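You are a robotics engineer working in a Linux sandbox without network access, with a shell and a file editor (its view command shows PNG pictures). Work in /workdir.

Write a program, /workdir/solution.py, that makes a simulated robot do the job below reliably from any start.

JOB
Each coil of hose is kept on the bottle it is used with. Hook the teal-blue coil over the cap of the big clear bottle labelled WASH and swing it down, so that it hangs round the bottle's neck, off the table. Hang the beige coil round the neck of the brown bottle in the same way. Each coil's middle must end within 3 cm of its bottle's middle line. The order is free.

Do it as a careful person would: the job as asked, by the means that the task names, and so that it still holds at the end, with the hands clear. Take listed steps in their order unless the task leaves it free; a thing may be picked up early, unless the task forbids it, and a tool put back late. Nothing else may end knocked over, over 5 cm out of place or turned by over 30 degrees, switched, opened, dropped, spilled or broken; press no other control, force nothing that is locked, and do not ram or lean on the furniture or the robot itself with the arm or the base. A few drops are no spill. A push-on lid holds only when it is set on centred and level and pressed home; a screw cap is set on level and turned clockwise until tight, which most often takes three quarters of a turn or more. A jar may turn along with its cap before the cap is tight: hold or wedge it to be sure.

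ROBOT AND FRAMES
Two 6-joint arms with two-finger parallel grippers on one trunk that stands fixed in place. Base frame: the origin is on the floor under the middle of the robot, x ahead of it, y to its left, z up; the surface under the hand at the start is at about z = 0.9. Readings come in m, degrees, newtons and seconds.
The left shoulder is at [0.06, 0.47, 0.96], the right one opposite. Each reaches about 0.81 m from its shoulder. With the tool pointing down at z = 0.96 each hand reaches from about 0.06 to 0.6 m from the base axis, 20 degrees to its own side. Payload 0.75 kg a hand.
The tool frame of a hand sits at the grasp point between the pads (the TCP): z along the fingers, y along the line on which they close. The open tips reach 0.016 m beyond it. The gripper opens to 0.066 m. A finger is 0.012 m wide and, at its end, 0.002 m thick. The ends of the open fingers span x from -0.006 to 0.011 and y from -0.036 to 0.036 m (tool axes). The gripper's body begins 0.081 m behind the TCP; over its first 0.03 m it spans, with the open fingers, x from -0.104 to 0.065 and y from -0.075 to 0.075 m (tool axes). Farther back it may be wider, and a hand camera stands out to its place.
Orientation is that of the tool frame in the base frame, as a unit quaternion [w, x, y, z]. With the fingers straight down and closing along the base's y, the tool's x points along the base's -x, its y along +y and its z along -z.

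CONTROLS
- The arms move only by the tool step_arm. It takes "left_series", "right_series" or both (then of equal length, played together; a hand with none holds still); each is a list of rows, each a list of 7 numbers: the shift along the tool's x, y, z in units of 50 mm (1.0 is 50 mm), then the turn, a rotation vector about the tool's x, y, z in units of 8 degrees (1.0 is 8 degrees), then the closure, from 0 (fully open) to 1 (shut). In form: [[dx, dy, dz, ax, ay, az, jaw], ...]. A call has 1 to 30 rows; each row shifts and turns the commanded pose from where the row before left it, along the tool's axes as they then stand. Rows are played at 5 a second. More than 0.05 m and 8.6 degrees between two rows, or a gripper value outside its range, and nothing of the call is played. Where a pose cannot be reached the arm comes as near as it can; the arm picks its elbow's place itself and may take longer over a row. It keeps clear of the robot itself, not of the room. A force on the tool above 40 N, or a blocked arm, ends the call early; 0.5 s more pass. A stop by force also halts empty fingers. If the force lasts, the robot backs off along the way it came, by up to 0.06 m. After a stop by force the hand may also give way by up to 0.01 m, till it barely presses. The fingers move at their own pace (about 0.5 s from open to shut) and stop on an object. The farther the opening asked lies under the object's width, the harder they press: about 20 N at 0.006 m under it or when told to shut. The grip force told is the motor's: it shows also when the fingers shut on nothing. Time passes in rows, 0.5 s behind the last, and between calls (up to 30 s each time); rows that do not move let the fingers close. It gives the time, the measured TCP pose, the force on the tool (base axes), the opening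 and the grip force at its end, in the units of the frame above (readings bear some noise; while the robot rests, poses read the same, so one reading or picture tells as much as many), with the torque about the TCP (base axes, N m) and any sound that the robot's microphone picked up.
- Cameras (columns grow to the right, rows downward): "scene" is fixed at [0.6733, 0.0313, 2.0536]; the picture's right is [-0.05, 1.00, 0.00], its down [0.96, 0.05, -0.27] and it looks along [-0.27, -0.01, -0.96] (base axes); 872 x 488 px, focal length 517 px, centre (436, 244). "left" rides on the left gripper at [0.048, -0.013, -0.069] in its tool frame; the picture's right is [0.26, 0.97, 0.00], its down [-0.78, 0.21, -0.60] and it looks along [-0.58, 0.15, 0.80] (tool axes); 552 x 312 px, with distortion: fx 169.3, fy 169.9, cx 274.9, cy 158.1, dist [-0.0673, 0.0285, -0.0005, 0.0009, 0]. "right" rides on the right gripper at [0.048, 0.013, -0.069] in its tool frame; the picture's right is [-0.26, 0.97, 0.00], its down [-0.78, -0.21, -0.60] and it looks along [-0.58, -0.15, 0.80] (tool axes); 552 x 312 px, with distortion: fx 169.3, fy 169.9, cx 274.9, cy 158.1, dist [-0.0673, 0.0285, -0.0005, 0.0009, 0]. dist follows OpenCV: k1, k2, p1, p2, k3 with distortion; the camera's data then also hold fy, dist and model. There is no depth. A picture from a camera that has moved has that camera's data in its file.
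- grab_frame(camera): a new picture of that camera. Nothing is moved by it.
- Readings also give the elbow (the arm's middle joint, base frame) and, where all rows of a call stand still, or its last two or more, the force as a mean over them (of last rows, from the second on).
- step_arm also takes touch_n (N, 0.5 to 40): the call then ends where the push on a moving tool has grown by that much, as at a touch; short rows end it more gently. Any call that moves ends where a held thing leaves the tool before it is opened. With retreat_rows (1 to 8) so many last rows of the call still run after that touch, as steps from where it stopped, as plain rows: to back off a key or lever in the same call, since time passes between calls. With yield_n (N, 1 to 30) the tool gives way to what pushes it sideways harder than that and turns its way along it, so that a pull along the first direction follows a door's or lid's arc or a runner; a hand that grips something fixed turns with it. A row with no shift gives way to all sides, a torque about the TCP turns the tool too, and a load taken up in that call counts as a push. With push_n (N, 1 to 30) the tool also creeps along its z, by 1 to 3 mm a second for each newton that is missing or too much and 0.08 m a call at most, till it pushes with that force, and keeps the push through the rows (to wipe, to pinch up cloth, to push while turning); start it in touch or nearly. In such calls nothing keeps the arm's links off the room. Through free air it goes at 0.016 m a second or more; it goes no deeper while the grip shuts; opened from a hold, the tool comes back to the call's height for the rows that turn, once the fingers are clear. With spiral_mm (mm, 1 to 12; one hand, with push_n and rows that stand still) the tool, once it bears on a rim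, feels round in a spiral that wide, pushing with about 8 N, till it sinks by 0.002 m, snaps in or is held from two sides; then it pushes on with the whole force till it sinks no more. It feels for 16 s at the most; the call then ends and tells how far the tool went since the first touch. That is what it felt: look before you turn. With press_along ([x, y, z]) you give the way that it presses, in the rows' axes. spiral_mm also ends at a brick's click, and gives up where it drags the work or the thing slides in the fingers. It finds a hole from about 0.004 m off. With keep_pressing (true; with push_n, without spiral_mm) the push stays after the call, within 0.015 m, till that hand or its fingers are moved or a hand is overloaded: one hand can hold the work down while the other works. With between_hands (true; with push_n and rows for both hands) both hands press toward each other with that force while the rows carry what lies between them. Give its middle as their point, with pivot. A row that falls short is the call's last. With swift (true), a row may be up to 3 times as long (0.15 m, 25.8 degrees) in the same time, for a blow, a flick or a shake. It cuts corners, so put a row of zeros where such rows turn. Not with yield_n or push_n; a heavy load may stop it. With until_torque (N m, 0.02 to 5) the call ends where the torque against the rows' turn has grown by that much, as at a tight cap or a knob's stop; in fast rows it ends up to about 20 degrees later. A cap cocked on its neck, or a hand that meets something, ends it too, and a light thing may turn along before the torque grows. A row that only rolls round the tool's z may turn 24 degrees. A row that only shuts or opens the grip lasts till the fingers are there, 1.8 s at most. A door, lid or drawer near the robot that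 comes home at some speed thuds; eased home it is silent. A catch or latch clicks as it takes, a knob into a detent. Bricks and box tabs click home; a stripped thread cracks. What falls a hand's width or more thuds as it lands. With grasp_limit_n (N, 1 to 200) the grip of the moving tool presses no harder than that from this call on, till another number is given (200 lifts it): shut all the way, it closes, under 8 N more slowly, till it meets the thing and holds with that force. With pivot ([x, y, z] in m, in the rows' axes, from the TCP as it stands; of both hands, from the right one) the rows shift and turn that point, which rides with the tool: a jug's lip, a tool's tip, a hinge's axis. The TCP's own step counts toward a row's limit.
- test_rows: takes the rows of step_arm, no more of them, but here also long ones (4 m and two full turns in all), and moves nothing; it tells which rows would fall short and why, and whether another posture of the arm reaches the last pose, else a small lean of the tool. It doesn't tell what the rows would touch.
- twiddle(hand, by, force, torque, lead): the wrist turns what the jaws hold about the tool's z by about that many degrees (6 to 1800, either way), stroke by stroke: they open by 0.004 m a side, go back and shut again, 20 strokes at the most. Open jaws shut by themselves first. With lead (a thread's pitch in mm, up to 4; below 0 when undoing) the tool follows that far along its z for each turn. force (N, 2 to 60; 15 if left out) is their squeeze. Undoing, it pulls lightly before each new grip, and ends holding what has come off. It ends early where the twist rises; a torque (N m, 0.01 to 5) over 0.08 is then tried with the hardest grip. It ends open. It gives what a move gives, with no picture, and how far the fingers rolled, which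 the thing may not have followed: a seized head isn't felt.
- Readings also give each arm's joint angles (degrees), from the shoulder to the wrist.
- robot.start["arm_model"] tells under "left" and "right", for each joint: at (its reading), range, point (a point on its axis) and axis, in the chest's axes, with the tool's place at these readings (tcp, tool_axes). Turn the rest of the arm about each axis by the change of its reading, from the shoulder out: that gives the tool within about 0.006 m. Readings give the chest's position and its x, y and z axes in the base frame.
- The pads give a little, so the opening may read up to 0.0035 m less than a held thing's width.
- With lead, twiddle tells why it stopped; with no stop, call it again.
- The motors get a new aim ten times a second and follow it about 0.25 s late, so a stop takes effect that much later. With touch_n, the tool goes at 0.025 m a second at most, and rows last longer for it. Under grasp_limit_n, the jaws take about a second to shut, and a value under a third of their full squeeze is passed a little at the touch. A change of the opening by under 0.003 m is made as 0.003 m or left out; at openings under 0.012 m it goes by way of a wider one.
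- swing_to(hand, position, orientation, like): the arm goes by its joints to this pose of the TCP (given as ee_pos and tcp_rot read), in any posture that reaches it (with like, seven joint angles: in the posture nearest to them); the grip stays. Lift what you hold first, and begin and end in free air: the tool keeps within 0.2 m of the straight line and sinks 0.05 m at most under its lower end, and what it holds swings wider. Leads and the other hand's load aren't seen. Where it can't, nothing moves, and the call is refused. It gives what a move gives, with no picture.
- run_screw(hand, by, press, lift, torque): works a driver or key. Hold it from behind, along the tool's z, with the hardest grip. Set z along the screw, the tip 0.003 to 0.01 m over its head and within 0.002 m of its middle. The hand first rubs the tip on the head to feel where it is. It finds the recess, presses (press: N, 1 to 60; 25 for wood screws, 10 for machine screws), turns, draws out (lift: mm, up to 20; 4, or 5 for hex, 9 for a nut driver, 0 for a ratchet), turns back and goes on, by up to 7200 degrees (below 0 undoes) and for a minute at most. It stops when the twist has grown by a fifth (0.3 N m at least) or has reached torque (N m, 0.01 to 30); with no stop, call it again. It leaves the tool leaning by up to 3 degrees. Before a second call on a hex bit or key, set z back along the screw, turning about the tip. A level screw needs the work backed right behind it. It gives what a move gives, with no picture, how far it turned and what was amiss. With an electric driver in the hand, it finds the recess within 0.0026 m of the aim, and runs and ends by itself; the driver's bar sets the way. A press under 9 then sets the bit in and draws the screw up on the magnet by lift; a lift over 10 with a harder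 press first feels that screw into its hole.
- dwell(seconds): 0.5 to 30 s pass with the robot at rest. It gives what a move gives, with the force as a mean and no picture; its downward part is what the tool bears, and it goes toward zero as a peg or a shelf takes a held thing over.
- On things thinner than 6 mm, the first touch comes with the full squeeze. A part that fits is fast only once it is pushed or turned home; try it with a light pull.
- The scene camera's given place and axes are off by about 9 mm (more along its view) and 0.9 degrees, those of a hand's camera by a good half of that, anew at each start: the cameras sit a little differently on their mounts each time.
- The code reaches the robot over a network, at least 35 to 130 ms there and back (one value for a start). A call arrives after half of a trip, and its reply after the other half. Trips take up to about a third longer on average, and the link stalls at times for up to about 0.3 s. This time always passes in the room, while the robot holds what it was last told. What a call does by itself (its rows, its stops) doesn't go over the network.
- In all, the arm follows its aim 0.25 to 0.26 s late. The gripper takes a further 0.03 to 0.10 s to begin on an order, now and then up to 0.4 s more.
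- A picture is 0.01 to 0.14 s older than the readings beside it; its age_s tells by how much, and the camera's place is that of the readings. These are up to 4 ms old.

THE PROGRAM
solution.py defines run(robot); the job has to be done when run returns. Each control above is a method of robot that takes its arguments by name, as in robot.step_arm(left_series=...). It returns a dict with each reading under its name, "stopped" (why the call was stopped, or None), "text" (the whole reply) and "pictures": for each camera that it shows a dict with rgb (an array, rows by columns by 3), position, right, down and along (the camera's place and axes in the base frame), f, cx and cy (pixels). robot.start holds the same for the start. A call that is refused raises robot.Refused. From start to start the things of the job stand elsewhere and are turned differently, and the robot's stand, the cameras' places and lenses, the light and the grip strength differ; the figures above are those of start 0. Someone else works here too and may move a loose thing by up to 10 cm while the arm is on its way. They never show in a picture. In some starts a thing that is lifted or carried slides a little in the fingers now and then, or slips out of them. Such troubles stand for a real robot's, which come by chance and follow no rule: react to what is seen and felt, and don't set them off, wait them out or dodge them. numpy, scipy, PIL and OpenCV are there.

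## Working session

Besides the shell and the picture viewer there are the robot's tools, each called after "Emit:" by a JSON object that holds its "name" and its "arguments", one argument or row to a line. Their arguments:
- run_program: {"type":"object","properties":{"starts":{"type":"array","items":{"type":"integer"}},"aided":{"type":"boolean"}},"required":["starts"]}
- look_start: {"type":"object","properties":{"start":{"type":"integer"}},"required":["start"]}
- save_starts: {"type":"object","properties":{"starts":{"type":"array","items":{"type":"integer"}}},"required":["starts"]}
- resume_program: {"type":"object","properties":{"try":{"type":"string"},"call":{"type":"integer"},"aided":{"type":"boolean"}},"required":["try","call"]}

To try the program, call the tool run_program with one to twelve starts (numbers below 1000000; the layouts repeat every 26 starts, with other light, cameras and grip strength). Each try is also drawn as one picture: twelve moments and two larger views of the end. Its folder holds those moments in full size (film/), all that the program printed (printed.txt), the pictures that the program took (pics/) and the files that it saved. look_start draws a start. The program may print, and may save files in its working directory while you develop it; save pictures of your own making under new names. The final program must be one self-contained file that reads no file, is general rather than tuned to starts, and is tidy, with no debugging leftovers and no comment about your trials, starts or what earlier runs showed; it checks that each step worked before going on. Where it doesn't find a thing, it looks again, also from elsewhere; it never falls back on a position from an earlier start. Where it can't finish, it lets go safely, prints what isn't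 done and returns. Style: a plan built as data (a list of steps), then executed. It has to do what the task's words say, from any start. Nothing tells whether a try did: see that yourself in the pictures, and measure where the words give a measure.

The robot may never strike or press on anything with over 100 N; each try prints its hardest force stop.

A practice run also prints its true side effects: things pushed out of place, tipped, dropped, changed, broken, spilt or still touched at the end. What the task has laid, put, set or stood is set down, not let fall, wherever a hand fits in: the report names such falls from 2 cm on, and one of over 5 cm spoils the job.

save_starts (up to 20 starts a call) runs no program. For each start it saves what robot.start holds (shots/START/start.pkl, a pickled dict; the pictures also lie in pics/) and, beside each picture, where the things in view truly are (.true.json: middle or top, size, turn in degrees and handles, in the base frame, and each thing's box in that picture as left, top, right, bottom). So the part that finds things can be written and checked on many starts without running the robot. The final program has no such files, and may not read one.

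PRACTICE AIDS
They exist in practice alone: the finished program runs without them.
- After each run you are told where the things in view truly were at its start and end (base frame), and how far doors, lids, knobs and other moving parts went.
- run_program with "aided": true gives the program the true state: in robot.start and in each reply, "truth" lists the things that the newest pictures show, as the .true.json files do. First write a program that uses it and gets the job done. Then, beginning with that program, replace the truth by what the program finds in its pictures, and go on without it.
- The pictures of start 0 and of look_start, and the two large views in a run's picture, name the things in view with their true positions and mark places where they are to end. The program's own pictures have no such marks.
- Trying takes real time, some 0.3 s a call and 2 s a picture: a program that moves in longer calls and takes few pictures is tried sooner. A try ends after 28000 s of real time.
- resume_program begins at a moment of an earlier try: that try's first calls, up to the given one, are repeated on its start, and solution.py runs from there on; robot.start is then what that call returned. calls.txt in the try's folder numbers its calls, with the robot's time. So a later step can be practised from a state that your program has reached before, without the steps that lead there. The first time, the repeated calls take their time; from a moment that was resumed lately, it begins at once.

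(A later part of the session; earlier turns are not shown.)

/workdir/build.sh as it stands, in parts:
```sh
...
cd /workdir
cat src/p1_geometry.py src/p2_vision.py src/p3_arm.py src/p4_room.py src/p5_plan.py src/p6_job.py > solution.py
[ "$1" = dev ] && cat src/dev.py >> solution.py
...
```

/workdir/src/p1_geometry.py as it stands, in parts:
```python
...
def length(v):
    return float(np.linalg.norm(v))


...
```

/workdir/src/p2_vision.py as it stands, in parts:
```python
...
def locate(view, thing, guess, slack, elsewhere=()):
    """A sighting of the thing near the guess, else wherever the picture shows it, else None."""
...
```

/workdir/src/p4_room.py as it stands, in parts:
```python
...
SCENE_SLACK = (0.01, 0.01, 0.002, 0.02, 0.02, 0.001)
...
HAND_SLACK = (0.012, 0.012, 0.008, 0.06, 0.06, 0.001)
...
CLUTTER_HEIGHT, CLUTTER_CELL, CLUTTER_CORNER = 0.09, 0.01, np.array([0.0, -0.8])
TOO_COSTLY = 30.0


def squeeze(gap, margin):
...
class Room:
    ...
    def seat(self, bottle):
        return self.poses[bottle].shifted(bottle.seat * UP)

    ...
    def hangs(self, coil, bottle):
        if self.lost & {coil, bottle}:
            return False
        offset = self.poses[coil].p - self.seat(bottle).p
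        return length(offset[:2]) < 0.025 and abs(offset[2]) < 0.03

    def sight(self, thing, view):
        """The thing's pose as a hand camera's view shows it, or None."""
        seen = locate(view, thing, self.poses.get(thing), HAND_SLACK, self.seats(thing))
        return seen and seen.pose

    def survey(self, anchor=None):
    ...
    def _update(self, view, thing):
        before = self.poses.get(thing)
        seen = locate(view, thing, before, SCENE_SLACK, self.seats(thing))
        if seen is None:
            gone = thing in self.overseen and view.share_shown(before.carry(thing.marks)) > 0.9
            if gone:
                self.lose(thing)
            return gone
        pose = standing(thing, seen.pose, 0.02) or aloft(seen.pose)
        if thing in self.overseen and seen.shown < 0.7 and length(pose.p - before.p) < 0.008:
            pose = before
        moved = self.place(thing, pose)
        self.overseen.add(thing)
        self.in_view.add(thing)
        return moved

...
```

```bash
cd /workdir; for r in runs/014_* runs/011_*; do echo $r; grep -h "SNAP\|REL bel" $r/dev.txt | awk '/REL/{l=$0} /SNAP swing/{print l} /SNAP/{print}' | cut -c1-140 | sed 's/| bottle.*//; s/believed.*RELERR/RELERR/; s/aimed.*//' ; done
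```

```text
runs/014_start104
    REL RELERR [-1.2, 1.4, -9.2] 
    SNAP swing_down WASH bottle along 7 aside 4 z 175 tilt 13 | plan 8 z 160 tilt 8 
    SNAP let_go WASH bottle along 3 aside 3 z 135 tilt 13 | plan 8 z 160 tilt 8 
    REL RELERR [-2.3, -1.0, -3.9] 
    SNAP swing_down brown bottle along 18 aside 1 z 178 tilt 14 | plan 12 z 180 tilt 13 
    SNAP let_go brown bottle along 16 aside 0 z 159 tilt 33 | plan 12 z 180 tilt 13 
runs/014_start112
    REL RELERR [2.3, 1.5, 1.2] 
    SNAP swing_down WASH bottle along 15 aside 3 z 172 tilt 13 | plan 12 z 170 tilt 13 
    SNAP let_go WASH bottle along 12 aside 10 z 147 tilt 30 | plan 12 z 170 tilt 13 
    REL RELERR [-1.3, 1.1, 0.3] 
    SNAP swing_down brown bottle along 14 aside 1 z 176 tilt 8 | plan 8 z 170 tilt 8 
    SNAP let_go brown bottle along 12 aside 0 z 158 tilt 27 | plan 8 z 170 tilt 8 
runs/014_start113
    REL RELERR [1.4, 0.6, 0.4] 
    SNAP swing_down WASH bottle along 8 aside -1 z 173 tilt 12 | plan 12 z 170 tilt 13 
    SNAP let_go WASH bottle along 8 aside -4 z 143 tilt 23 | plan 12 z 170 tilt 13 
    REL RELERR [0.4, 0.4, -1.2] 
    SNAP swing_down brown bottle along 8 aside 0 z 168 tilt 9 | plan 8 z 170 tilt 8 
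    SNAP let_go brown bottle along 5 aside 0 z 153 tilt 14 | plan 8 z 170 tilt 8 
runs/014_start114
    REL RELERR [-1.8, 5.1, -6.8] 
    SNAP swing_down WASH bottle along 11 aside -3 z 166 tilt 15 | plan 12 z 170 tilt 13 
    SNAP let_go WASH bottle along 10 aside -7 z 144 tilt 28 | plan 12 z 170 tilt 13 
    REL RELERR [-2.0, 1.5, -2.8] 
    SNAP swing_down brown bottle along 14 aside -0 z 176 tilt 12 | plan 8 z 170 tilt 8 
    SNAP let_go brown bottle along 11 aside 1 z 157 tilt 28 | plan 8 z 170 tilt 8 
runs/014_start116
    REL RELERR [0.5, -1.5, 1.2] 
    SNAP swing_down WASH bottle along 16 aside 2 z 170 tilt 14 | plan 12 z 170 tilt 13 
    SNAP let_go WASH bottle along 14 aside 3 z 147 tilt 27 | plan 12 z 170 tilt 13 
    REL RELERR [-2.5, 2.2, -2.1] 
    SNAP swing_down brown bottle along 7 aside 1 z 170 tilt 8 | plan 8 z 170 tilt 8 
    SNAP let_go brown bottle along 5 aside -0 z 154 tilt 15 | plan 8 z 170 tilt 8 
runs/014_start66
    REL RELERR [1.0, 1.6, 0.2] 
    SNAP swing_down WASH bottle along 7 aside 1 z 156 tilt 7 | plan 8 z 160 tilt 8 
    SNAP let_go WASH bottle along 4 aside 0 z 136 tilt 15 | plan 8 z 160 tilt 8 
    REL RELERR [-5.2, -2.5, -4.9] 
    SNAP swing_down brown bottle along 6 aside -2 z 172 tilt 4 | plan 8 z 170 tilt 8 
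    SNAP let_go brown bottle along 4 aside 0 z 156 tilt 12 | plan 8 z 170 tilt 8 
runs/011_start58
    REL RELERR [-0.6, 3.6, 0.1] 
    SNAP swing_down WASH bottle along 6 aside 0 z 172 tilt 7 | plan 8 z 170 tilt 8 
    SNAP let_go WASH bottle along 5 aside -2 z 137 tilt 17 | plan 8 z 170 tilt 8 
    REL RELERR [2.4, -1.2, 2.3] 
    SNAP swing_down brown bottle along 11 aside -1 z 174 tilt 12 | plan 12 z 180 tilt 13 
    SNAP let_go brown bottle along 9 aside -1 z 157 tilt 23 | plan 12 z 180 tilt 13 
runs/011_start59
    REL RELERR [2.5, -2.0, 6.7] 
    SNAP swing_down WASH bottle along 12 aside -3 z 167 tilt 9 | plan 8 z 170 tilt 8 
    SNAP let_go WASH bottle along 12 aside -2 z 149 tilt 23 | plan 8 z 170 tilt 8 
    REL RELERR [-0.4, -3.6, 1.5] 
    SNAP swing_down brown bottle along 9 aside 4 z 170 tilt 11 | plan 8 z 170 tilt 8 
    SNAP let_go brown bottle along 7 aside 2 z 155 tilt 19 | plan 8 z 170 tilt 8 
runs/011_start66
    REL RELERR [0.3, 1.4, 0.5] 
    SNAP swing_down WASH bottle along 9 aside -1 z 166 tilt 8 | plan 8 z 170 tilt 8 
    SNAP let_go WASH bottle along 7 aside -0 z 141 tilt 21 | plan 8 z 170 tilt 8 
runs/011_start67
    REL RELERR [-0.9, 1.1, 0.4] 
    SNAP swing_down WASH bottle along 14 aside 2 z 182 tilt 16 | plan 12 z 180 tilt 13 
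    SNAP let_go WASH bottle along 11 aside 2 z 149 tilt 22 | plan 12 z 180 tilt 13 
    REL RELERR [-2.1, 1.6, -1.9] 
    SNAP swing_down brown bottle along 7 aside 2 z 170 tilt 6 | plan 8 z 170 tilt 8 
    SNAP let_go brown bottle along 5 aside 1 z 155 tilt 12 | plan 8 z 170 tilt 8 
runs/011_start75
    REL RELERR [-0.1, 0.9, -0.4] 
    SNAP swing_down WASH bottle along 7 aside -1 z 168 tilt 9 | plan 8 z 170 tilt 8 
    SNAP let_go WASH bottle along 7 aside -2 z 140 tilt 20 | plan 8 z 170 tilt 8 
    REL RELERR [-2.9, -1.8, -4.3] 
    SNAP swing_down brown bottle along 9 aside -3 z 175 tilt 5 | plan 8 z 170 tilt 8 
    SNAP let_go brown bottle along 6 aside -2 z 155 tilt 17 | plan 8 z 170 tilt 8 
runs/011_start76
    REL RELERR [1.2, -4.6, 5.5] 
    SNAP swing_down WASH bottle along 9 aside -2 z 168 tilt 7 | plan 8 z 170 tilt 8 
    SNAP let_go WASH bottle along 7 aside -7 z 143 tilt 24 | plan 8 z 170 tilt 8 
    REL RELERR [-3.9, 3.9, -3.5] 
    SNAP swing_down brown bottle along 7 aside 1 z 168 tilt 8 | plan 8 z 170 tilt 8 
    SNAP let_go brown bottle along 6 aside 1 z 154 tilt 15 | plan 8 z 170 tilt 8 
```

```bash
cd /workdir; python3 - <<'E'
p='src/p4_room.py'; s=open(p).read()
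s=s.replace('''        return length(offset[:2]) < 0.025 and abs(offset[2]) < 0.03

    def sight(self, thing, view):
        """The thing's pose as a hand camera's view shows it, or None."""
        seen = locate(view, thing, self.poses.get(thing), HAND_SLACK, self.seats(thing))
        return seen and seen.pose
''','''        return length(offset[:2]) < CENTRED and abs(offset[2]) < 0.04

    def _locate(self, view, thing, slack):
        """A picture tells little of a thing's distance, so a coil round a neck is always fitted from its seat."""
        guess, seats = self.poses.get(thing), self.seats(thing)
        if guess is not None:
            guess = next((seat for seat in seats if length(seat.p - guess.p) < 0.05), guess)
        return locate(view, thing, guess, slack, seats)

    def sight(self, thing, view):
        """The thing's pose as a hand camera's view shows it, or None."""
        seen = self._locate(view, thing, HAND_SLACK)
        return seen and seen.pose
''')
s=s.replace("        seen = locate(view, thing, before, SCENE_SLACK, self.seats(thing))\n","        seen = self._locate(view, thing, SCENE_SLACK)\n")
s=s.replace("TOO_COSTLY = 30.0\n","TOO_COSTLY = 30.0\nCENTRED = 0.03                           # how far a hung coil's middle may be from its bottle's middle line\n")
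open(p,'w').write(s)
E
./build.sh dev; cat build.sh; python3 - <<'E'
for k in (2,4,5,13,16,17,18,19,20,21,22,25): print(k, [k+26*i for i in range(5,8)])
E
```

```text
1549 solution.py
#!/bin/sh
cd /workdir
cat src/p1_geometry.py src/p2_vision.py src/p3_arm.py src/p4_room.py src/p5_plan.py src/p6_job.py > solution.py
[ "$1" = dev ] && cat src/dev.py >> solution.py
[ -n "$2" ] && cat "$2" >> solution.py
python -m py_compile solution.py && wc -l solution.py
2 [132, 158, 184]
4 [134, 160, 186]
5 [135, 161, 187]
13 [143, 169, 195]
16 [146, 172, 198]
17 [147, 173, 199]
18 [148, 174, 200]
19 [149, 175, 201]
20 [150, 176, 202]
21 [151, 177, 203]
22 [152, 178, 204]
25 [155, 181, 207]
```

Emit:
{"name": "run_program", "arguments": {
  "starts": [132,134,135,143,146,147,148,149,150,151,152,155],
  "aided": true
}}

```text
start 132: the program ran to its end; ended at 143 s after 108 calls; force stops 0; side effects: none; picture: runs/015_start132/film.png
truly, at the start (base frame, m): tied hose coil middle [0.614, 0.189, 0.913], turned 121.0 degrees; media bottle middle [0.295, 0.13, 1.004], turned 107.0 degrees; tied hose coil middle [0.47, -0.266, 0.913], turned -155.0 degrees; reagent bottle middle [0.32, -0.186, 1.01], turned 1.0 degrees; bottle cap middle [0.319, -0.186, 1.113], turned 1.0 degrees; bottle cap middle [0.295, 0.13, 1.099], turned 107.0 degrees; record sheet middle [0.425, 0.675, 0.9], its own corners [[0.522, 0.829, 0.9], [0.312, 0.818, 0.9], [0.328, 0.521, 0.9], [0.538, 0.532, 0.9]], 100% lying open; beaker middle [0.564, 0.322, 0.94], turned -150.0 degrees; pen middle [0.4, 0.741, 0.906], turned -170.0 degrees; note sheet middle [0.62, -0.47, 0.9], its own corners [[0.51, -0.404, 0.9], [0.52, -0.551, 0.9], [0.73, -0.536, 0.9], [0.72, -0.389, 0.9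]], 100% lying open; paper towel middle [0.631, 0.528, 0.922], its own corners [[0.578, 0.488, 0.9], [0.584, 0.46, 0.947], [0.691, 0.581, 0.942], [0.686, 0.595, 0.908]], 24% lying open; sample cup middle [0.655, 0.475, 0.923], turned -90.0 degrees; retort stand middle [0.624, 0.352, 1.022], turned -90.0 degrees; upper stand clamp middle [0.704, 0.345, 1.075], slid to -0.0 (shut 0.0, open 0.06); funnel cap middle [0.642, 0.585, 0.909], turned -90.0 degrees; lower stand clamp middle [0.704, 0.345, 1.025], slid to -0.0 (shut -0.07, open 0.01)
truly, at the end (base frame, m): tied hose coil middle [0.295, 0.131, 0.917], turned 130.0 degrees; media bottle middle [0.295, 0.13, 1.004], turned 107.0 degrees; tied hose coil middle [0.324, -0.184, 1.055], turned -93.0 degrees; reagent bottle middle [0.32, -0.186, 1.01], turned 1.0 degrees; bottle cap middle [0.319, -0.186, 1.113], turned 1.0 degrees; bottle cap middle [0.295, 0.13, 1.099], turned 107.0 degrees; record sheet middle [0.425, 0.675, 0.9], its own corners [[0.522, 0.829, 0.9], [0.312, 0.818, 0.9], [0.328, 0.521, 0.9], [0.538, 0.532, 0.9]], 100% lying open; beaker middle [0.564, 0.322, 0.94], turned -150.0 degrees; pen middle [0.4, 0.741, 0.906], turned -170.0 degrees; note sheet middle [0.62, -0.47, 0.9], its own corners [[0.51, -0.404, 0.9], [0.52, -0.551, 0.9], [0.73, -0.536, 0.9], [0.72, -0.389, 0.9]], 100% lying open; paper towel middle [0.631, 0.528, 0.922], its own corners [[0.578, 0.488, 0.9], [0.584, 0.46, 0.947], [0.691, 0.581, 0.942], [0.686, 0.595, 0.908]], 24% lying open; upper stand clamp middle [0.704, 0.345, 1.075], slid to -0.0 (shut 0.0, open 0.06); sample cup middle [0.655, 0.475, 0.923], turned -90.0 degrees; retort stand middle [0.624, 0.352, 1.022], turned -90.0 degrees; lower stand clamp middle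 [0.704, 0.345, 1.025], slid to -0.0 (shut -0.07, open 0.01); funnel cap middle [0.642, 0.585, 0.909], turned -90.0 degrees
truly, parts that move: upper stand clamp slides from 0 (shut) to 60 (open) mm: -0 at the start, -0 to -0 on the way, -0 at the end; lower stand clamp slides from -70 (shut) to 10 (open) mm: -0 at the start, -0 to -0 on the way, -0 at the end; evaporator valve turns from 0 (shut) to 180 (open) degrees: 180 at the start, 180 to 180 on the way, 180 at the end; purge valve turns from 0 (shut) to 180 (open) degrees: 180 at the start, 180 to 180 on the way, 180 at the end; coater valve turns from 0 (shut) to 180 (open) degrees: 180 at the start, 180 to 180 on the way, 180 at the end
verify: the teal-blue coil does not hang on the WASH bottle
approach: no hand can get at the teal-blue coil
approach: no hand can get at the teal-blue coil
approach: no hand can get at the teal-blue coil
approach: no hand can get at the teal-blue coil
approach: no hand can get at the teal-blue coil
approach: no hand can get at the teal-blue coil
approach: no hand can get at the teal-blue coil
approach: no hand can get at the teal-blue coil
approach: no hand can get at the teal-blue coil
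approach: no hand can get at the teal-blue coil
approach: no hand can get at the teal-blue coil
approach: no hand can get at the teal-blue coil
approach: no hand can get at the teal-blue coil
verify: the teal-blue coil does not hang on the WASH bottle
Not done: the teal-blue coil does not hang on the WASH bottle.
Done: the beige coil hangs on the brown bottle, 5 mm from its middle line.

start 134: the program ran to its end; ended at 133 s after 91 calls; force stops 0; side effects: none; picture: runs/015_start134/film.png
truly, at the start (base frame, m): tied hose coil middle [0.609, 0.238, 0.913], turned -29.0 degrees; media bottle middle [0.349, 0.085, 1.004], turned 129.0 degrees; tied hose coil middle [0.494, -0.187, 0.913], turned -174.0 degrees; reagent bottle middle [0.348, -0.172, 1.01], turned 22.0 degrees; bottle cap middle [0.347, -0.172, 1.113], turned 22.0 degrees; beaker middle [0.564, 0.372, 0.94], turned -150.0 degrees; record sheet middle [0.425, 0.725, 0.9], its own corners [[0.522, 0.879, 0.9], [0.312, 0.868, 0.9], [0.328, 0.571, 0.9], [0.538, 0.582, 0.9]], 100% lying open; bottle cap middle [0.349, 0.085, 1.099], turned 129.0 degrees; note sheet middle [0.62, -0.42, 0.9], its own corners [[0.51, -0.354, 0.9], [0.52, -0.501, 0.9], [0.73, -0.486, 0.9], [0.72, -0.339, 0.9]], 100% lying open; retort stand middle [0.624, 0.402, 1.022], turned -90.0 degrees; upper stand clamp middle [0.704, 0.395, 1.075], slid to -0.0 (shut 0.0, open 0.06); pen middle [0.4, 0.791, 0.906], turned -170.0 degrees; paper towel middle [0.631, 0.578, 0.922], its own corners [[0.578, 0.538, 0.9], [0.584, 0.51, 0.947], [0.691, 0.631, 0.942], [0.686, 0.645, 0.908]], 24% lying open; sample cup middle [0.655, 0.525, 0.923], turned -90.0 degrees; lower stand clamp middle [0.704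, 0.395, 1.025], slid to -0.0 (shut -0.07, open 0.01)
truly, at the end (base frame, m): tied hose coil middle [0.335, 0.087, 1.046], turned -67.0 degrees; media bottle middle [0.349, 0.085, 1.004], turned 129.0 degrees; tied hose coil middle [0.358, -0.171, 1.058], turned -151.0 degrees; reagent bottle middle [0.348, -0.172, 1.01], turned 22.0 degrees; bottle cap middle [0.347, -0.172, 1.113], turned 22.0 degrees; beaker middle [0.564, 0.372, 0.94], turned -150.0 degrees; record sheet middle [0.425, 0.725, 0.9], its own corners [[0.522, 0.879, 0.9], [0.312, 0.868, 0.9], [0.328, 0.571, 0.9], [0.538, 0.582, 0.9]], 100% lying open; bottle cap middle [0.349, 0.085, 1.099], turned 129.0 degrees; note sheet middle [0.62, -0.42, 0.9], its own corners [[0.51, -0.354, 0.9], [0.52, -0.501, 0.9], [0.73, -0.486, 0.9], [0.72, -0.339, 0.9]], 100% lying open; retort stand middle [0.624, 0.402, 1.022], turned -90.0 degrees; pen middle [0.4, 0.791, 0.906], turned -170.0 degrees; upper stand clamp middle [0.704, 0.395, 1.075], slid to -0.0 (shut 0.0, open 0.06); paper towel middle [0.631, 0.578, 0.922], its own corners [[0.578, 0.538, 0.9], [0.584, 0.51, 0.947], [0.691, 0.631, 0.942], [0.686, 0.645, 0.908]], 24% lying open; sample cup middle [0.655, 0.525, 0.923], turned -90.0 degrees; lower stand clamp middle [0.704, 0.395, 1.025], slid to -0.0 (shut -0.07, open 0.01)
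truly, parts that move: upper stand clamp slides from 0 (shut) to 60 (open) mm: -0 at the start, -0 to -0 on the way, -0 at the end; lower stand clamp slides from -70 (shut) to 10 (open) mm: -0 at the start, -0 to -0 on the way, -0 at the end; coater valve turns from 0 (shut) to 180 (open) degrees: 180 at the start, 180 to 180 on the way, 180 at the end; evaporator valve turns from 0 (shut) to 180 (open) degrees: 180 at the start, 180 to 180 on the way, 180 at the end; purge valve turns from 0 (shut) to 180 (open) degrees: 180 at the start, 180 to 180 on the way, 180 at the end; gas panel regulator turns from 0 (shut) to 270 (open) degrees: 0 at the start, 0 to 0 on the way, 0 at the end
Done: the teal-blue coil hangs on the WASH bottle, 18 mm from its middle line.
Done: the beige coil hangs on the brown bottle, 9 mm from its middle line.

start 135: the program ran to its end; ended at 142 s after 93 calls; force stops 0; side effects: none; picture: runs/015_start135/film.png
truly, at the start (base frame, m): tied hose coil middle [0.514, 0.201, 0.913], turned -173.0 degrees; media bottle middle [0.344, 0.111, 1.004], turned -62.0 degrees; tied hose coil middle [0.445, -0.228, 0.913], turned 152.0 degrees; reagent bottle middle [0.422, -0.064, 1.01], turned -25.0 degrees; beaker middle [0.564, 0.372, 0.94], turned -150.0 degrees; bottle cap middle [0.344, 0.111, 1.099], turned -62.0 degrees; record sheet middle [0.425, 0.725, 0.9], its own corners [[0.522, 0.879, 0.9], [0.312, 0.868, 0.9], [0.328, 0.571, 0.9], [0.538, 0.582, 0.9]], 100% lying open; note sheet middle [0.62, -0.42, 0.9], its own corners [[0.51, -0.354, 0.9], [0.52, -0.501, 0.9], [0.73, -0.486, 0.9], [0.72, -0.339, 0.9]], 100% lying open; retort stand middle [0.624, 0.402, 1.022], turned -90.0 degrees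; upper stand clamp middle [0.704, 0.395, 1.075], slid to -0.0 (shut 0.0, open 0.06); paper towel middle [0.631, 0.578, 0.922], its own corners [[0.578, 0.538, 0.9], [0.584, 0.51, 0.947], [0.691, 0.631, 0.942], [0.686, 0.645, 0.908]], 24% lying open; pen middle [0.4, 0.791, 0.906], turned -170.0 degrees; bottle cap middle [0.421, -0.064, 1.113], turned -25.0 degrees; sample cup middle [0.655, 0.525, 0.923], turned -90.0 degrees; lower stand clamp middle [0.704, 0.395, 1.025], slid to -0.0 (shut -0.07, open 0.01)
truly, at the end (base frame, m): tied hose coil middle [0.345, 0.109, 1.037], turned -173.0 degrees; media bottle middle [0.349, 0.111, 1.004], turned -61.0 degrees; tied hose coil middle [0.423, -0.074, 1.058], turned 113.0 degrees; reagent bottle middle [0.422, -0.064, 1.01], turned -25.0 degrees; beaker middle [0.564, 0.372, 0.94], turned -150.0 degrees; bottle cap middle [0.349, 0.111, 1.099], turned -61.0 degrees; record sheet middle [0.425, 0.725, 0.9], its own corners [[0.522, 0.879, 0.9], [0.312, 0.868, 0.9], [0.328, 0.571, 0.9], [0.538, 0.582, 0.9]], 100% lying open; retort stand middle [0.624, 0.402, 1.022], turned -90.0 degrees; note sheet middle [0.62, -0.42, 0.9], its own corners [[0.51, -0.354, 0.9], [0.52, -0.501, 0.9], [0.73, -0.486, 0.9], [0.72, -0.339, 0.9]], 100% lying open; bottle cap middle [0.421, -0.064, 1.113], turned -25.0 degrees; lower stand clamp middle [0.704, 0.395, 1.025], slid to -0.0 (shut -0.07, open 0.01)
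truly, parts that move: upper stand clamp slides from 0 (shut) to 60 (open) mm: -0 at the start, -0 to -0 on the way, -0 at the end; lower stand clamp slides from -70 (shut) to 10 (open) mm: -0 at the start, -0 to -0 on the way, -0 at the end; coater valve turns from 0 (shut) to 180 (open) degrees: 180 at the start, 180 to 180 on the way, 180 at the end
Done: the teal-blue coil hangs on the WASH bottle, 0 mm from its middle line.
Done: the beige coil hangs on the brown bottle, 10 mm from its middle line.

start 143: the program ran to its end; ended at 118 s after 80 calls; force stops 0; side effects: none; picture: runs/015_start143/film.png
truly, at the start (base frame, m): tied hose coil middle [0.557, 0.148, 0.913], turned 8.0 degrees; media bottle middle [0.315, 0.204, 1.004], turned -29.0 degrees; tied hose coil middle [0.476, -0.236, 0.913], turned -151.0 degrees; reagent bottle middle [0.317, -0.075, 1.01], turned 179.0 degrees; bottle cap middle [0.315, 0.204, 1.099], turned -29.0 degrees; beaker middle [0.564, 0.372, 0.94], turned -150.0 degrees; record sheet middle [0.425, 0.725, 0.9], its own corners [[0.522, 0.879, 0.9], [0.312, 0.868, 0.9], [0.328, 0.571, 0.9], [0.538, 0.582, 0.9]], 100% lying open; bottle cap middle [0.318, -0.075, 1.113], turned 179.0 degrees; note sheet middle [0.62, -0.42, 0.9], its own corners [[0.51, -0.354, 0.9], [0.52, -0.501, 0.9], [0.73, -0.486, 0.9], [0.72, -0.339, 0.9]], 100% lying open; retort stand middle [0.624, 0.402, 1.022], turned -90.0 degrees; upper stand clamp middle [0.704, 0.395, 1.075], slid to -0.0 (shut 0.0, open 0.06); pen middle [0.4, 0.791, 0.906], turned -170.0 degrees; paper towel middle [0.631, 0.578, 0.922], its own corners [[0.578, 0.538, 0.9], [0.584, 0.51, 0.947], [0.691, 0.631, 0.942], [0.686, 0.645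, 0.908]], 24% lying open; sample cup middle [0.655, 0.525, 0.923], turned -90.0 degrees; lower stand clamp middle [0.704, 0.395, 1.025], slid to -0.0 (shut -0.07, open 0.01)
truly, at the end (base frame, m): tied hose coil middle [0.316, 0.215, 1.044], turned -3.0 degrees; media bottle middle [0.315, 0.204, 1.004], turned -29.0 degrees; tied hose coil middle [0.314, -0.073, 1.055], turned 168.0 degrees; reagent bottle middle [0.317, -0.075, 1.01], turned 177.0 degrees; bottle cap middle [0.315, 0.204, 1.099], turned -29.0 degrees; beaker middle [0.564, 0.372, 0.94], turned -150.0 degrees; record sheet middle [0.425, 0.725, 0.9], its own corners [[0.522, 0.879, 0.9], [0.312, 0.868, 0.9], [0.328, 0.571, 0.9], [0.538, 0.582, 0.9]], 100% lying open; bottle cap middle [0.318, -0.075, 1.113], turned 177.0 degrees; retort stand middle [0.624, 0.402, 1.022], turned -90.0 degrees; note sheet middle [0.62, -0.42, 0.9], its own corners [[0.51, -0.354, 0.9], [0.52, -0.501, 0.9], [0.73, -0.486, 0.9], [0.72, -0.339, 0.9]], 100% lying open; pen middle [0.4, 0.791, 0.906], turned -170.0 degrees; upper stand clamp middle [0.704, 0.395, 1.075], slid to -0.0 (shut 0.0, open 0.06); paper towel middle [0.631, 0.578, 0.922], its own corners [[0.578, 0.538, 0.9], [0.584, 0.51, 0.947], [0.691, 0.631, 0.942], [0.686, 0.645, 0.908]], 24% lying open; sample cup middle [0.655, 0.525, 0.923], turned -90.0 degrees; lower stand clamp middle [0.704, 0.395, 1.025], slid to -0.0 (shut -0.07, open 0.01)
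truly, parts that move: upper stand clamp slides from 0 (shut) to 60 (open) mm: -0 at the start, -0 to -0 on the way, -0 at the end; lower stand clamp slides from -70 (shut) to 10 (open) mm: -0 at the start, -0 to -0 on the way, -0 at the end; evaporator valve turns from 0 (shut) to 180 (open) degrees: 180 at the start, 180 to 180 on the way, 180 at the end; purge valve turns from 0 (shut) to 180 (open) degrees: 180 at the start, 180 to 180 on the way, 180 at the end; coater valve turns from 0 (shut) to 180 (open) degrees: 180 at the start, 180 to 180 on the way, 180 at the end
Done: the teal-blue coil hangs on the WASH bottle, 11 mm from its middle line.
Done: the beige coil hangs on the brown bottle, 3 mm from its middle line.

start 146: the program ran to its end; ended at 133 s after 89 calls; force stops 0; side effects: none; picture: runs/015_start146/film.png
truly, at the start (base frame, m): tied hose coil middle [0.612, 0.183, 0.913], turned -41.0 degrees; media bottle middle [0.348, 0.135, 1.004], turned 32.0 degrees; tied hose coil middle [0.357, -0.211, 0.913], turned 140.0 degrees; reagent bottle middle [0.318, -0.04, 1.01], turned 118.0 degrees; bottle cap middle [0.348, 0.135, 1.099], turned 32.0 degrees; beaker middle [0.564, 0.372, 0.94], turned -150.0 degrees; record sheet middle [0.425, 0.725, 0.9], its own corners [[0.522, 0.879, 0.9], [0.312, 0.868, 0.9], [0.328, 0.571, 0.9], [0.538, 0.582, 0.9]], 100% lying open; note sheet middle [0.62, -0.42, 0.9], its own corners [[0.51, -0.354, 0.9], [0.52, -0.501, 0.9], [0.73, -0.486, 0.9], [0.72, -0.339, 0.9]], 100% lying open; retort stand middle [0.624, 0.402, 1.022], turned -90.0 degrees; pen middle [0.4, 0.791, 0.906], turned -170.0 degrees; upper stand clamp middle [0.704, 0.395, 1.075], slid to -0.0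 (shut 0.0, open 0.06); paper towel middle [0.631, 0.578, 0.922], its own corners [[0.578, 0.538, 0.9], [0.584, 0.51, 0.947], [0.691, 0.631, 0.942], [0.686, 0.645, 0.908]], 24% lying open; sample cup middle [0.655, 0.525, 0.923], turned -90.0 degrees; bottle cap middle [0.318, -0.041, 1.113], turned 118.0 degrees; lower stand clamp middle [0.704, 0.395, 1.025], slid to -0.0 (shut -0.07, open 0.01)
truly, at the end (base frame, m): tied hose coil middle [0.337, 0.13, 1.049], turned -62.0 degrees; media bottle middle [0.348, 0.135, 1.004], turned 32.0 degrees; tied hose coil middle [0.32, -0.038, 1.055], turned 81.0 degrees; reagent bottle middle [0.316, -0.04, 1.01], turned 118.0 degrees; bottle cap middle [0.348, 0.135, 1.099], turned 32.0 degrees; beaker middle [0.564, 0.372, 0.94], turned -150.0 degrees; record sheet middle [0.425, 0.725, 0.9], its own corners [[0.522, 0.879, 0.9], [0.312, 0.868, 0.9], [0.328, 0.571, 0.9], [0.538, 0.582, 0.9]], 100% lying open; note sheet middle [0.62, -0.42, 0.9], its own corners [[0.51, -0.354, 0.9], [0.52, -0.501, 0.9], [0.73, -0.486, 0.9], [0.72, -0.339, 0.9]], 100% lying open; retort stand middle [0.624, 0.402, 1.022], turned -90.0 degrees; pen middle [0.4, 0.791, 0.906], turned -170.0 degrees; upper stand clamp middle [0.704, 0.395, 1.075], slid to -0.0 (shut 0.0, open 0.06); paper towel middle [0.631, 0.578, 0.922], its own corners [[0.578, 0.538, 0.9], [0.584, 0.51, 0.947], [0.691, 0.631, 0.942], [0.686, 0.645, 0.908]], 24% lying open; bottle cap middle [0.316, -0.041, 1.113], turned 118.0 degrees; sample cup middle [0.655, 0.525, 0.923], turned -90.0 degrees
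truly, parts that move: upper stand clamp slides from 0 (shut) to 60 (open) mm: -0 at the start, -0 to -0 on the way, -0 at the end; lower stand clamp slides from -70 (shut) to 10 (open) mm: -0 at the start, -0 to -0 on the way, -0 at the end; evaporator valve turns from 0 (shut) to 180 (open) degrees: 180 at the start, 180 to 180 on the way, 180 at the end; coater valve turns from 0 (shut) to 180 (open) degrees: 180 at the start, 180 to 180 on the way, 180 at the end; purge valve turns from 0 (shut) to 180 (open) degrees: 180 at the start, 180 to 180 on the way, 180 at the end
Done: the teal-blue coil hangs on the WASH bottle, 17 mm from its middle line.
Done: the beige coil hangs on the brown bottle, 7 mm from its middle line.

start 147: the program ran to its end; ended at 152 s after 107 calls; force stops 0; side effects: none; picture: runs/015_start147/film.png
truly, at the start (base frame, m): tied hose coil middle [0.565, -0.037, 0.913], turned 50.0 degrees; media bottle middle [0.376, 0.017, 1.004], turned -167.0 degrees; tied hose coil middle [0.55, -0.27, 0.913], turned -90.0 degrees; reagent bottle middle [0.394, -0.271, 1.01], turned -53.0 degrees; bottle cap middle [0.394, -0.27, 1.113], turned -53.0 degrees; record sheet middle [0.475, 0.625, 0.9], its own corners [[0.572, 0.779, 0.9], [0.362, 0.768, 0.9], [0.378, 0.471, 0.9], [0.588, 0.482, 0.9]], 100% lying open; pen middle [0.45, 0.691, 0.906], turned -170.0 degrees; beaker middle [0.614, 0.272, 0.94], turned -150.0 degrees; paper towel middle [0.681, 0.478, 0.922], its own corners [[0.628, 0.438, 0.9], [0.634, 0.41, 0.947], [0.741, 0.531, 0.942], [0.736, 0.545, 0.908]], 24% lying open
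truly, at the end (base frame, m): tied hose coil middle [0.387, 0.009, 1.044], turned 82.0 degrees; media bottle middle [0.376, 0.017, 1.004], turned -167.0 degrees; tied hose coil middle [0.389, -0.27, 1.054], turned -138.0 degrees; reagent bottle middle [0.394, -0.271, 1.01], turned -53.0 degrees; bottle cap middle [0.394, -0.27, 1.113], turned -53.0 degrees; record sheet middle [0.475, 0.625, 0.9], its own corners [[0.572, 0.779, 0.9], [0.362, 0.768, 0.9], [0.378, 0.471, 0.9], [0.588, 0.482, 0.9]], 100% lying open; pen middle [0.45, 0.691, 0.906], turned -170.0 degrees; beaker middle [0.614, 0.272, 0.94], turned -150.0 degrees; paper towel middle [0.681, 0.478, 0.922], its own corners [[0.628, 0.438, 0.9], [0.634, 0.41, 0.947], [0.741, 0.531, 0.942], [0.736, 0.545, 0.908]], 24% lying open
truly, parts that move: coater valve turns from 0 (shut) to 180 (open) degrees: 180 at the start, 180 to 180 on the way, 180 at the end
Done: the teal-blue coil hangs on the WASH bottle, 12 mm from its middle line.
Done: the beige coil hangs on the brown bottle, 5 mm from its middle line.

start 148: the program ran to its end; ended at 119 s after 83 calls; force stops 0; side effects: none; picture: runs/015_start148/film.png
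truly, at the start (base frame, m): tied hose coil middle [0.514, 0.073, 0.913], turned -100.0 degrees; media bottle middle [0.352, 0.099, 1.004], turned -75.0 degrees; tied hose coil middle [0.375, -0.214, 0.913], turned -63.0 degrees; reagent bottle middle [0.37, -0.07, 1.01], turned -90.0 degrees; beaker middle [0.564, 0.372, 0.94], turned -150.0 degrees; bottle cap middle [0.352, 0.099, 1.099], turned -75.0 degrees; record sheet middle [0.425, 0.725, 0.9], its own corners [[0.522, 0.879, 0.9], [0.312, 0.868, 0.9], [0.328, 0.571, 0.9], [0.538, 0.582, 0.9]], 100% lying open; bottle cap middle [0.37, -0.069, 1.113], turned -90.0 degrees; note sheet middle [0.62, -0.42, 0.9], its own corners [[0.51, -0.354, 0.9], [0.52, -0.501, 0.9], [0.73, -0.486, 0.9], [0.72, -0.339, 0.9]], 100% lying open; retort stand middle [0.624, 0.402, 1.022], turned -90.0 degrees; upper stand clamp middle [0.704, 0.395, 1.075], slid to -0.0 (shut 0.0, open 0.06); pen middle [0.4, 0.791, 0.906], turned -170.0 degrees; paper towel middle [0.631, 0.578, 0.922], its own corners [[0.578, 0.538, 0.9], [0.584, 0.51, 0.947], [0.691, 0.631, 0.942], [0.686, 0.645, 0.908]], 24% lying open; sample cup middle [0.655, 0.525, 0.923], turned -90.0 degrees; lower stand clamp middle [0.704, 0.395, 1.025], slid to -0.0 (shut -0.07, open 0.01)
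truly, at the end (base frame, m): tied hose coil middle [0.339, 0.098, 1.048], turned -70.0 degrees; media bottle middle [0.352, 0.099, 1.004], turned -75.0 degrees; tied hose coil middle [0.372, -0.072, 1.056], turned -123.0 degrees; reagent bottle middle [0.369, -0.07, 1.01], turned -90.0 degrees; beaker middle [0.564, 0.372, 0.94], turned -150.0 degrees; bottle cap middle [0.352, 0.099, 1.099], turned -75.0 degrees; record sheet middle [0.425, 0.725, 0.9], its own corners [[0.522, 0.879, 0.9], [0.312, 0.868, 0.9], [0.328, 0.571, 0.9], [0.538, 0.582, 0.9]], 100% lying open; bottle cap middle [0.369, -0.069, 1.113], turned -90.0 degrees; note sheet middle [0.62, -0.42, 0.9], its own corners [[0.51, -0.354, 0.9], [0.52, -0.501, 0.9], [0.73, -0.486, 0.9], [0.72, -0.339, 0.9]], 100% lying open; retort stand middle [0.624, 0.402, 1.022], turned -90.0 degrees; pen middle [0.4, 0.791, 0.906], turned -170.0 degrees; paper towel middle [0.631, 0.578, 0.922], its own corners [[0.578, 0.538, 0.9], [0.584, 0.51, 0.947], [0.691, 0.631, 0.942], [0.686, 0.645, 0.908]], 24% lying open
truly, parts that move: upper stand clamp slides from 0 (shut) to 60 (open) mm: -0 at the start, -0 to -0 on the way, -0 at the end; lower stand clamp slides from -70 (shut) to 10 (open) mm: -0 at the start, -0 to -0 on the way, -0 at the end; evaporator valve turns from 0 (shut) to 180 (open) degrees: 180 at the start, 180 to 180 on the way, 180 at the end; coater valve turns from 0 (shut) to 180 (open) degrees: 180 at the start, 180 to 180 on the way, 180 at the end; purge valve turns from 0 (shut) to 180 (open) degrees: 180 at the start, 180 to 180 on the way, 180 at the end
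Done: the teal-blue coil hangs on the WASH bottle, 16 mm from its middle line.
Done: the beige coil hangs on the brown bottle, 4 mm from its middle line.

start 149: the program ran to its end; ended at 120 s after 87 calls; force stops 0; side effects: none; picture: runs/015_start149/film.png
truly, at the start (base frame, m): tied hose coil middle [0.528, 0.195, 0.913], turned 83.0 degrees; media bottle middle [0.297, 0.112, 1.004], turned 7.0 degrees; tied hose coil middle [0.395, -0.247, 0.913], turned 95.0 degrees; reagent bottle middle [0.298, -0.057, 1.01], turned -163.0 degrees; beaker middle [0.564, 0.372, 0.94], turned -150.0 degrees; bottle cap middle [0.297, 0.112, 1.099], turned 7.0 degrees; record sheet middle [0.425, 0.725, 0.9], its own corners [[0.522, 0.879, 0.9], [0.312, 0.868, 0.9], [0.328, 0.571, 0.9], [0.538, 0.582, 0.9]], 100% lying open; note sheet middle [0.62, -0.42, 0.9], its own corners [[0.51, -0.354, 0.9], [0.52, -0.501, 0.9], [0.73, -0.486, 0.9], [0.72, -0.339, 0.9]], 100% lying open; retort stand middle [0.624, 0.402, 1.022], turned -90.0 degrees; bottle cap middle [0.299, -0.057, 1.113], turned -163.0 degrees; upper stand clamp middle [0.704, 0.395, 1.075], slid to -0.0 (shut 0.0, open 0.06); paper towel middle [0.631, 0.578, 0.922], its own corners [[0.578, 0.538, 0.9], [0.584, 0.51, 0.947], [0.691, 0.631, 0.942], [0.686, 0.645, 0.908]], 24% lying open; pen middle [0.4, 0.791, 0.906], turned -170.0 degrees; sample cup middle [0.655, 0.525, 0.923], turned -90.0 degrees; lower stand clamp middle [0.704, 0.395, 1.025], slid to -0.0 (shut -0.07, open 0.01)
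truly, at the end (base frame, m): tied hose coil middle [0.284, 0.115, 1.046], turned 37.0 degrees; media bottle middle [0.297, 0.112, 1.004], turned 7.0 degrees; tied hose coil middle [0.303, -0.054, 1.055], turned 66.0 degrees; reagent bottle middle [0.298, -0.057, 1.01], turned -163.0 degrees; beaker middle [0.564, 0.372, 0.94], turned -150.0 degrees; bottle cap middle [0.297, 0.112, 1.099], turned 7.0 degrees; record sheet middle [0.425, 0.725, 0.9], its own corners [[0.522, 0.879, 0.9], [0.312, 0.868, 0.9], [0.328, 0.571, 0.9], [0.538, 0.582, 0.9]], 100% lying open; note sheet middle [0.62, -0.42, 0.9], its own corners [[0.51, -0.354, 0.9], [0.52, -0.501, 0.9], [0.73, -0.486, 0.9], [0.72, -0.339, 0.9]], 100% lying open; retort stand middle [0.624, 0.402, 1.022], turned -90.0 degrees; bottle cap middle [0.299, -0.057, 1.113], turned -163.0 degrees; pen middle [0.4, 0.791, 0.906], turned -170.0 degrees; paper towel middle [0.631, 0.578, 0.922], its own corners [[0.578, 0.538, 0.9], [0.584, 0.51, 0.947], [0.691, 0.631, 0.942], [0.686, 0.645, 0.908]], 24% lying open
truly, parts that move: upper stand clamp slides from 0 (shut) to 60 (open) mm: -0 at the start, -0 to -0 on the way, -0 at the end; lower stand clamp slides from -70 (shut) to 10 (open) mm: -0 at the start, -0 to -0 on the way, -0 at the end
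Done: the teal-blue coil hangs on the WASH bottle, 17 mm from its middle line.
Done: the beige coil hangs on the brown bottle, 3 mm from its middle line.

start 150: the program ran to its end; ended at 141 s after 95 calls; force stops 0; side effects: none; picture: runs/015_start150/film.png
truly, at the start (base frame, m): tied hose coil middle [0.573, 0.111, 0.913], turned -172.0 degrees; media bottle middle [0.366, 0.039, 1.004], turned -30.0 degrees; tied hose coil middle [0.518, -0.283, 0.913], turned 24.0 degrees; reagent bottle middle [0.346, -0.119, 1.01], turned -25.0 degrees; bottle cap middle [0.345, -0.119, 1.113], turned -25.0 degrees; record sheet middle [0.475, 0.675, 0.9], its own corners [[0.572, 0.829, 0.9], [0.362, 0.818, 0.9], [0.378, 0.521, 0.9], [0.588, 0.532, 0.9]], 100% lying open; pen middle [0.45, 0.741, 0.906], turned -170.0 degrees; beaker middle [0.614, 0.322, 0.94], turned -150.0 degrees; bottle cap middle [0.366, 0.039, 1.099], turned -30.0 degrees
truly, at the end (base frame, m): tied hose coil middle [0.353, 0.04, 1.048], turned 157.0 degrees; media bottle middle [0.366, 0.039, 1.004], turned -30.0 degrees; tied hose coil middle [0.343, -0.11, 1.058], turned 43.0 degrees; reagent bottle middle [0.346, -0.119, 1.01], turned -25.0 degrees; bottle cap middle [0.345, -0.119, 1.113], turned -25.0 degrees; record sheet middle [0.475, 0.675, 0.9], its own corners [[0.572, 0.829, 0.9], [0.362, 0.818, 0.9], [0.378, 0.521, 0.9], [0.588, 0.532, 0.9]], 100% lying open; pen middle [0.45, 0.741, 0.906], turned -170.0 degrees; beaker middle [0.614, 0.322, 0.94], turned -150.0 degrees; bottle cap middle [0.366, 0.039, 1.099], turned -30.0 degrees
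truly, parts that move: upper stand clamp slides from 0 (shut) to 60 (open) mm: -0 at the start, -0 to -0 on the way, -0 at the end; lower stand clamp slides from -70 (shut) to 10 (open) mm: -0 at the start, -0 to -0 on the way, -0 at the end
Done: the teal-blue coil hangs on the WASH bottle, 14 mm from its middle line.
Done: the beige coil hangs on the brown bottle, 8 mm from its middle line.

start 151: the program ran to its end; ended at 116 s after 86 calls; force stops 0; side effects: none; picture: runs/015_start151/film.png
truly, at the start (base frame, m): tied hose coil middle [0.393, 0.182, 0.913], turned 8.0 degrees; media bottle middle [0.381, 0.022, 1.004], turned 99.0 degrees; tied hose coil middle [0.502, -0.252, 0.913], turned -174.0 degrees; reagent bottle middle [0.336, -0.17, 1.01], turned 41.0 degrees; bottle cap middle [0.335, -0.17, 1.113], turned 41.0 degrees; beaker middle [0.564, 0.372, 0.94], turned -150.0 degrees; record sheet middle [0.425, 0.725, 0.9], its own corners [[0.522, 0.879, 0.9], [0.312, 0.868, 0.9], [0.328, 0.571, 0.9], [0.538, 0.582, 0.9]], 100% lying open; note sheet middle [0.62, -0.42, 0.9], its own corners [[0.51, -0.354, 0.9], [0.52, -0.501, 0.9], [0.73, -0.486, 0.9], [0.72, -0.339, 0.9]], 100% lying open; retort stand middle [0.624, 0.402, 1.022], turned -90.0 degrees; upper stand clamp middle [0.704, 0.395, 1.075], slid to -0.0 (shut 0.0, open 0.06); pen middle [0.4, 0.791, 0.906], turned -170.0 degrees; paper towel middle [0.631, 0.578, 0.922], its own corners [[0.578, 0.538, 0.9], [0.584, 0.51, 0.947], [0.691, 0.631, 0.942], [0.686, 0.645, 0.908]], 24% lying open; sample cup middle [0.655, 0.525, 0.923], turned -90.0 degrees; lower stand clamp middle [0.704, 0.395, 1.025], slid to -0.0 (shut -0.07, open 0.01)
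truly, at the end (base frame, m): tied hose coil middle [0.374, 0.029, 1.044], turned 32.0 degrees; media bottle middle [0.381, 0.022, 1.004], turned 99.0 degrees; tied hose coil middle [0.341, -0.171, 1.056], turned -124.0 degrees; reagent bottle middle [0.336, -0.17, 1.01], turned 41.0 degrees; bottle cap middle [0.335, -0.17, 1.113], turned 41.0 degrees; beaker middle [0.564, 0.372, 0.94], turned -150.0 degrees; record sheet middle [0.425, 0.725, 0.9], its own corners [[0.522, 0.879, 0.9], [0.312, 0.868, 0.9], [0.328, 0.571, 0.9], [0.538, 0.582, 0.9]], 100% lying open; note sheet middle [0.62, -0.42, 0.9], its own corners [[0.51, -0.354, 0.9], [0.52, -0.501, 0.9], [0.73, -0.486, 0.9], [0.72, -0.339, 0.9]], 100% lying open; retort stand middle [0.624, 0.402, 1.022], turned -90.0 degrees
truly, parts that move: upper stand clamp slides from 0 (shut) to 60 (open) mm: -0 at the start, -0 to -0 on the way, -0 at the end; lower stand clamp slides from -70 (shut) to 10 (open) mm: -0 at the start, -0 to -0 on the way, -0 at the end; evaporator valve turns from 0 (shut) to 180 (open) degrees: 180 at the start, 180 to 180 on the way, 180 at the end
Done: the teal-blue coil hangs on the WASH bottle, 10 mm from its middle line.
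Done: the beige coil hangs on the brown bottle, 5 mm from its middle line.

start 152: the program ran to its end; ended at 115 s after 79 calls; force stops 0; side effects: none; picture: runs/015_start152/film.png
truly, at the start (base frame, m): tied hose coil middle [0.555, 0.169, 0.913], turned -64.0 degrees; media bottle middle [0.367, 0.135, 1.004], turned 2.0 degrees; tied hose coil middle [0.499, -0.21, 0.913], turned -6.0 degrees; reagent bottle middle [0.461, -0.062, 1.01], turned -37.0 degrees; bottle cap middle [0.367, 0.135, 1.099], turned 2.0 degrees; beaker middle [0.614, 0.422, 0.94], turned -150.0 degrees; record sheet middle [0.475, 0.775, 0.9], its own corners [[0.572, 0.929, 0.9], [0.362, 0.918, 0.9], [0.378, 0.621, 0.9], [0.588, 0.632, 0.9]], 100% lying open; bottle cap middle [0.46, -0.062, 1.113], turned -37.0 degrees
truly, at the end (base frame, m): tied hose coil middle [0.371, 0.147, 1.046], turned -57.0 degrees; media bottle middle [0.367, 0.135, 1.004], turned 2.0 degrees; tied hose coil middle [0.456, -0.06, 1.054], turned -65.0 degrees; reagent bottle middle [0.461, -0.062, 1.01], turned -37.0 degrees; bottle cap middle [0.367, 0.135, 1.099], turned 2.0 degrees; beaker middle [0.614, 0.422, 0.94], turned -150.0 degrees; record sheet middle [0.475, 0.775, 0.9], its own corners [[0.572, 0.929, 0.9], [0.362, 0.918, 0.9], [0.378, 0.621, 0.9], [0.588, 0.632, 0.9]], 100% lying open; bottle cap middle [0.46, -0.062, 1.113], turned -37.0 degrees; retort stand middle [0.674, 0.452, 1.022], turned -90.0 degrees
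truly, parts that move: upper stand clamp slides from 0 (shut) to 60 (open) mm: -0 at the start, -0 to -0 on the way, -0 at the end; lower stand clamp slides from -70 (shut) to 10 (open) mm: -0 at the start, -0 to -0 on the way, -0 at the end
Done: the teal-blue coil hangs on the WASH bottle, 10 mm from its middle line.
Done: the beige coil hangs on the brown bottle, 6 mm from its middle line.

start 155: the program ran to its end; ended at 135 s after 94 calls; force stops 0; side effects: none; picture: runs/015_start155/film.png
truly, at the start (base frame, m): tied hose coil middle [0.513, 0.117, 0.913], turned -69.0 degrees; media bottle middle [0.335, 0.055, 1.004], turned 6.0 degrees; tied hose coil middle [0.469, -0.3, 0.913], turned 22.0 degrees; reagent bottle middle [0.305, -0.197, 1.01], turned 74.0 degrees; bottle cap middle [0.305, -0.198, 1.113], turned 74.0 degrees; record sheet middle [0.425, 0.675, 0.9], its own corners [[0.522, 0.829, 0.9], [0.312, 0.818, 0.9], [0.328, 0.521, 0.9], [0.538, 0.532, 0.9]], 100% lying open; beaker middle [0.564, 0.322, 0.94], turned -150.0 degrees; pen middle [0.4, 0.741, 0.906], turned -170.0 degrees; paper towel middle [0.631, 0.528, 0.922], its own corners [[0.578, 0.488, 0.9], [0.584, 0.46, 0.947], [0.691, 0.581, 0.942], [0.686, 0.595, 0.908]], 24% lying open; note sheet middle [0.62, -0.47, 0.9], its own corners [[0.51, -0.404, 0.9], [0.52, -0.551, 0.9], [0.73, -0.536, 0.9], [0.72, -0.389, 0.9]], 100% lying open; bottle cap middle [0.335, 0.055, 1.099], turned 6.0 degrees; sample cup middle [0.655, 0.475, 0.923], turned -90.0 degrees; retort stand middle [0.624, 0.352, 1.022], turned -90.0 degrees; upper stand clamp middle [0.704, 0.345, 1.075], slid to -0.0 (shut 0.0, open 0.06); funnel cap middle [0.642, 0.585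, 0.909], turned -90.0 degrees; lower stand clamp middle [0.704, 0.345, 1.025], slid to -0.0 (shut -0.07, open 0.01)
truly, at the end (base frame, m): tied hose coil middle [0.328, 0.056, 1.041], turned -63.0 degrees; media bottle middle [0.335, 0.055, 1.004], turned 7.0 degrees; tied hose coil middle [0.314, -0.193, 1.057], turned 76.0 degrees; reagent bottle middle [0.305, -0.197, 1.01], turned 74.0 degrees; bottle cap middle [0.305, -0.198, 1.113], turned 74.0 degrees; record sheet middle [0.425, 0.675, 0.9], its own corners [[0.522, 0.829, 0.9], [0.312, 0.818, 0.9], [0.328, 0.521, 0.9], [0.538, 0.532, 0.9]], 100% lying open; beaker middle [0.564, 0.322, 0.94], turned -150.0 degrees; pen middle [0.4, 0.741, 0.906], turned -170.0 degrees; paper towel middle [0.631, 0.528, 0.922], its own corners [[0.578, 0.488, 0.9], [0.584, 0.46, 0.947], [0.691, 0.581, 0.942], [0.686, 0.595, 0.908]], 24% lying open; note sheet middle [0.62, -0.47, 0.9], its own corners [[0.51, -0.404, 0.9], [0.52, -0.551, 0.9], [0.73, -0.536, 0.9], [0.72, -0.389, 0.9]], 100% lying open; bottle cap middle [0.335, 0.055, 1.099], turned 7.0 degrees; retort stand middle [0.624, 0.352, 1.022], turned -90.0 degrees
truly, parts that move: upper stand clamp slides from 0 (shut) to 60 (open) mm: -0 at the start, -0 to -0 on the way, -0 at the end; lower stand clamp slides from -70 (shut) to 10 (open) mm: -0 at the start, -0 to -0 on the way, -0 at the end
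Done: the teal-blue coil hangs on the WASH bottle, 9 mm from its middle line.
Done: the beige coil hangs on the brown bottle, 7 mm from its middle line.
```

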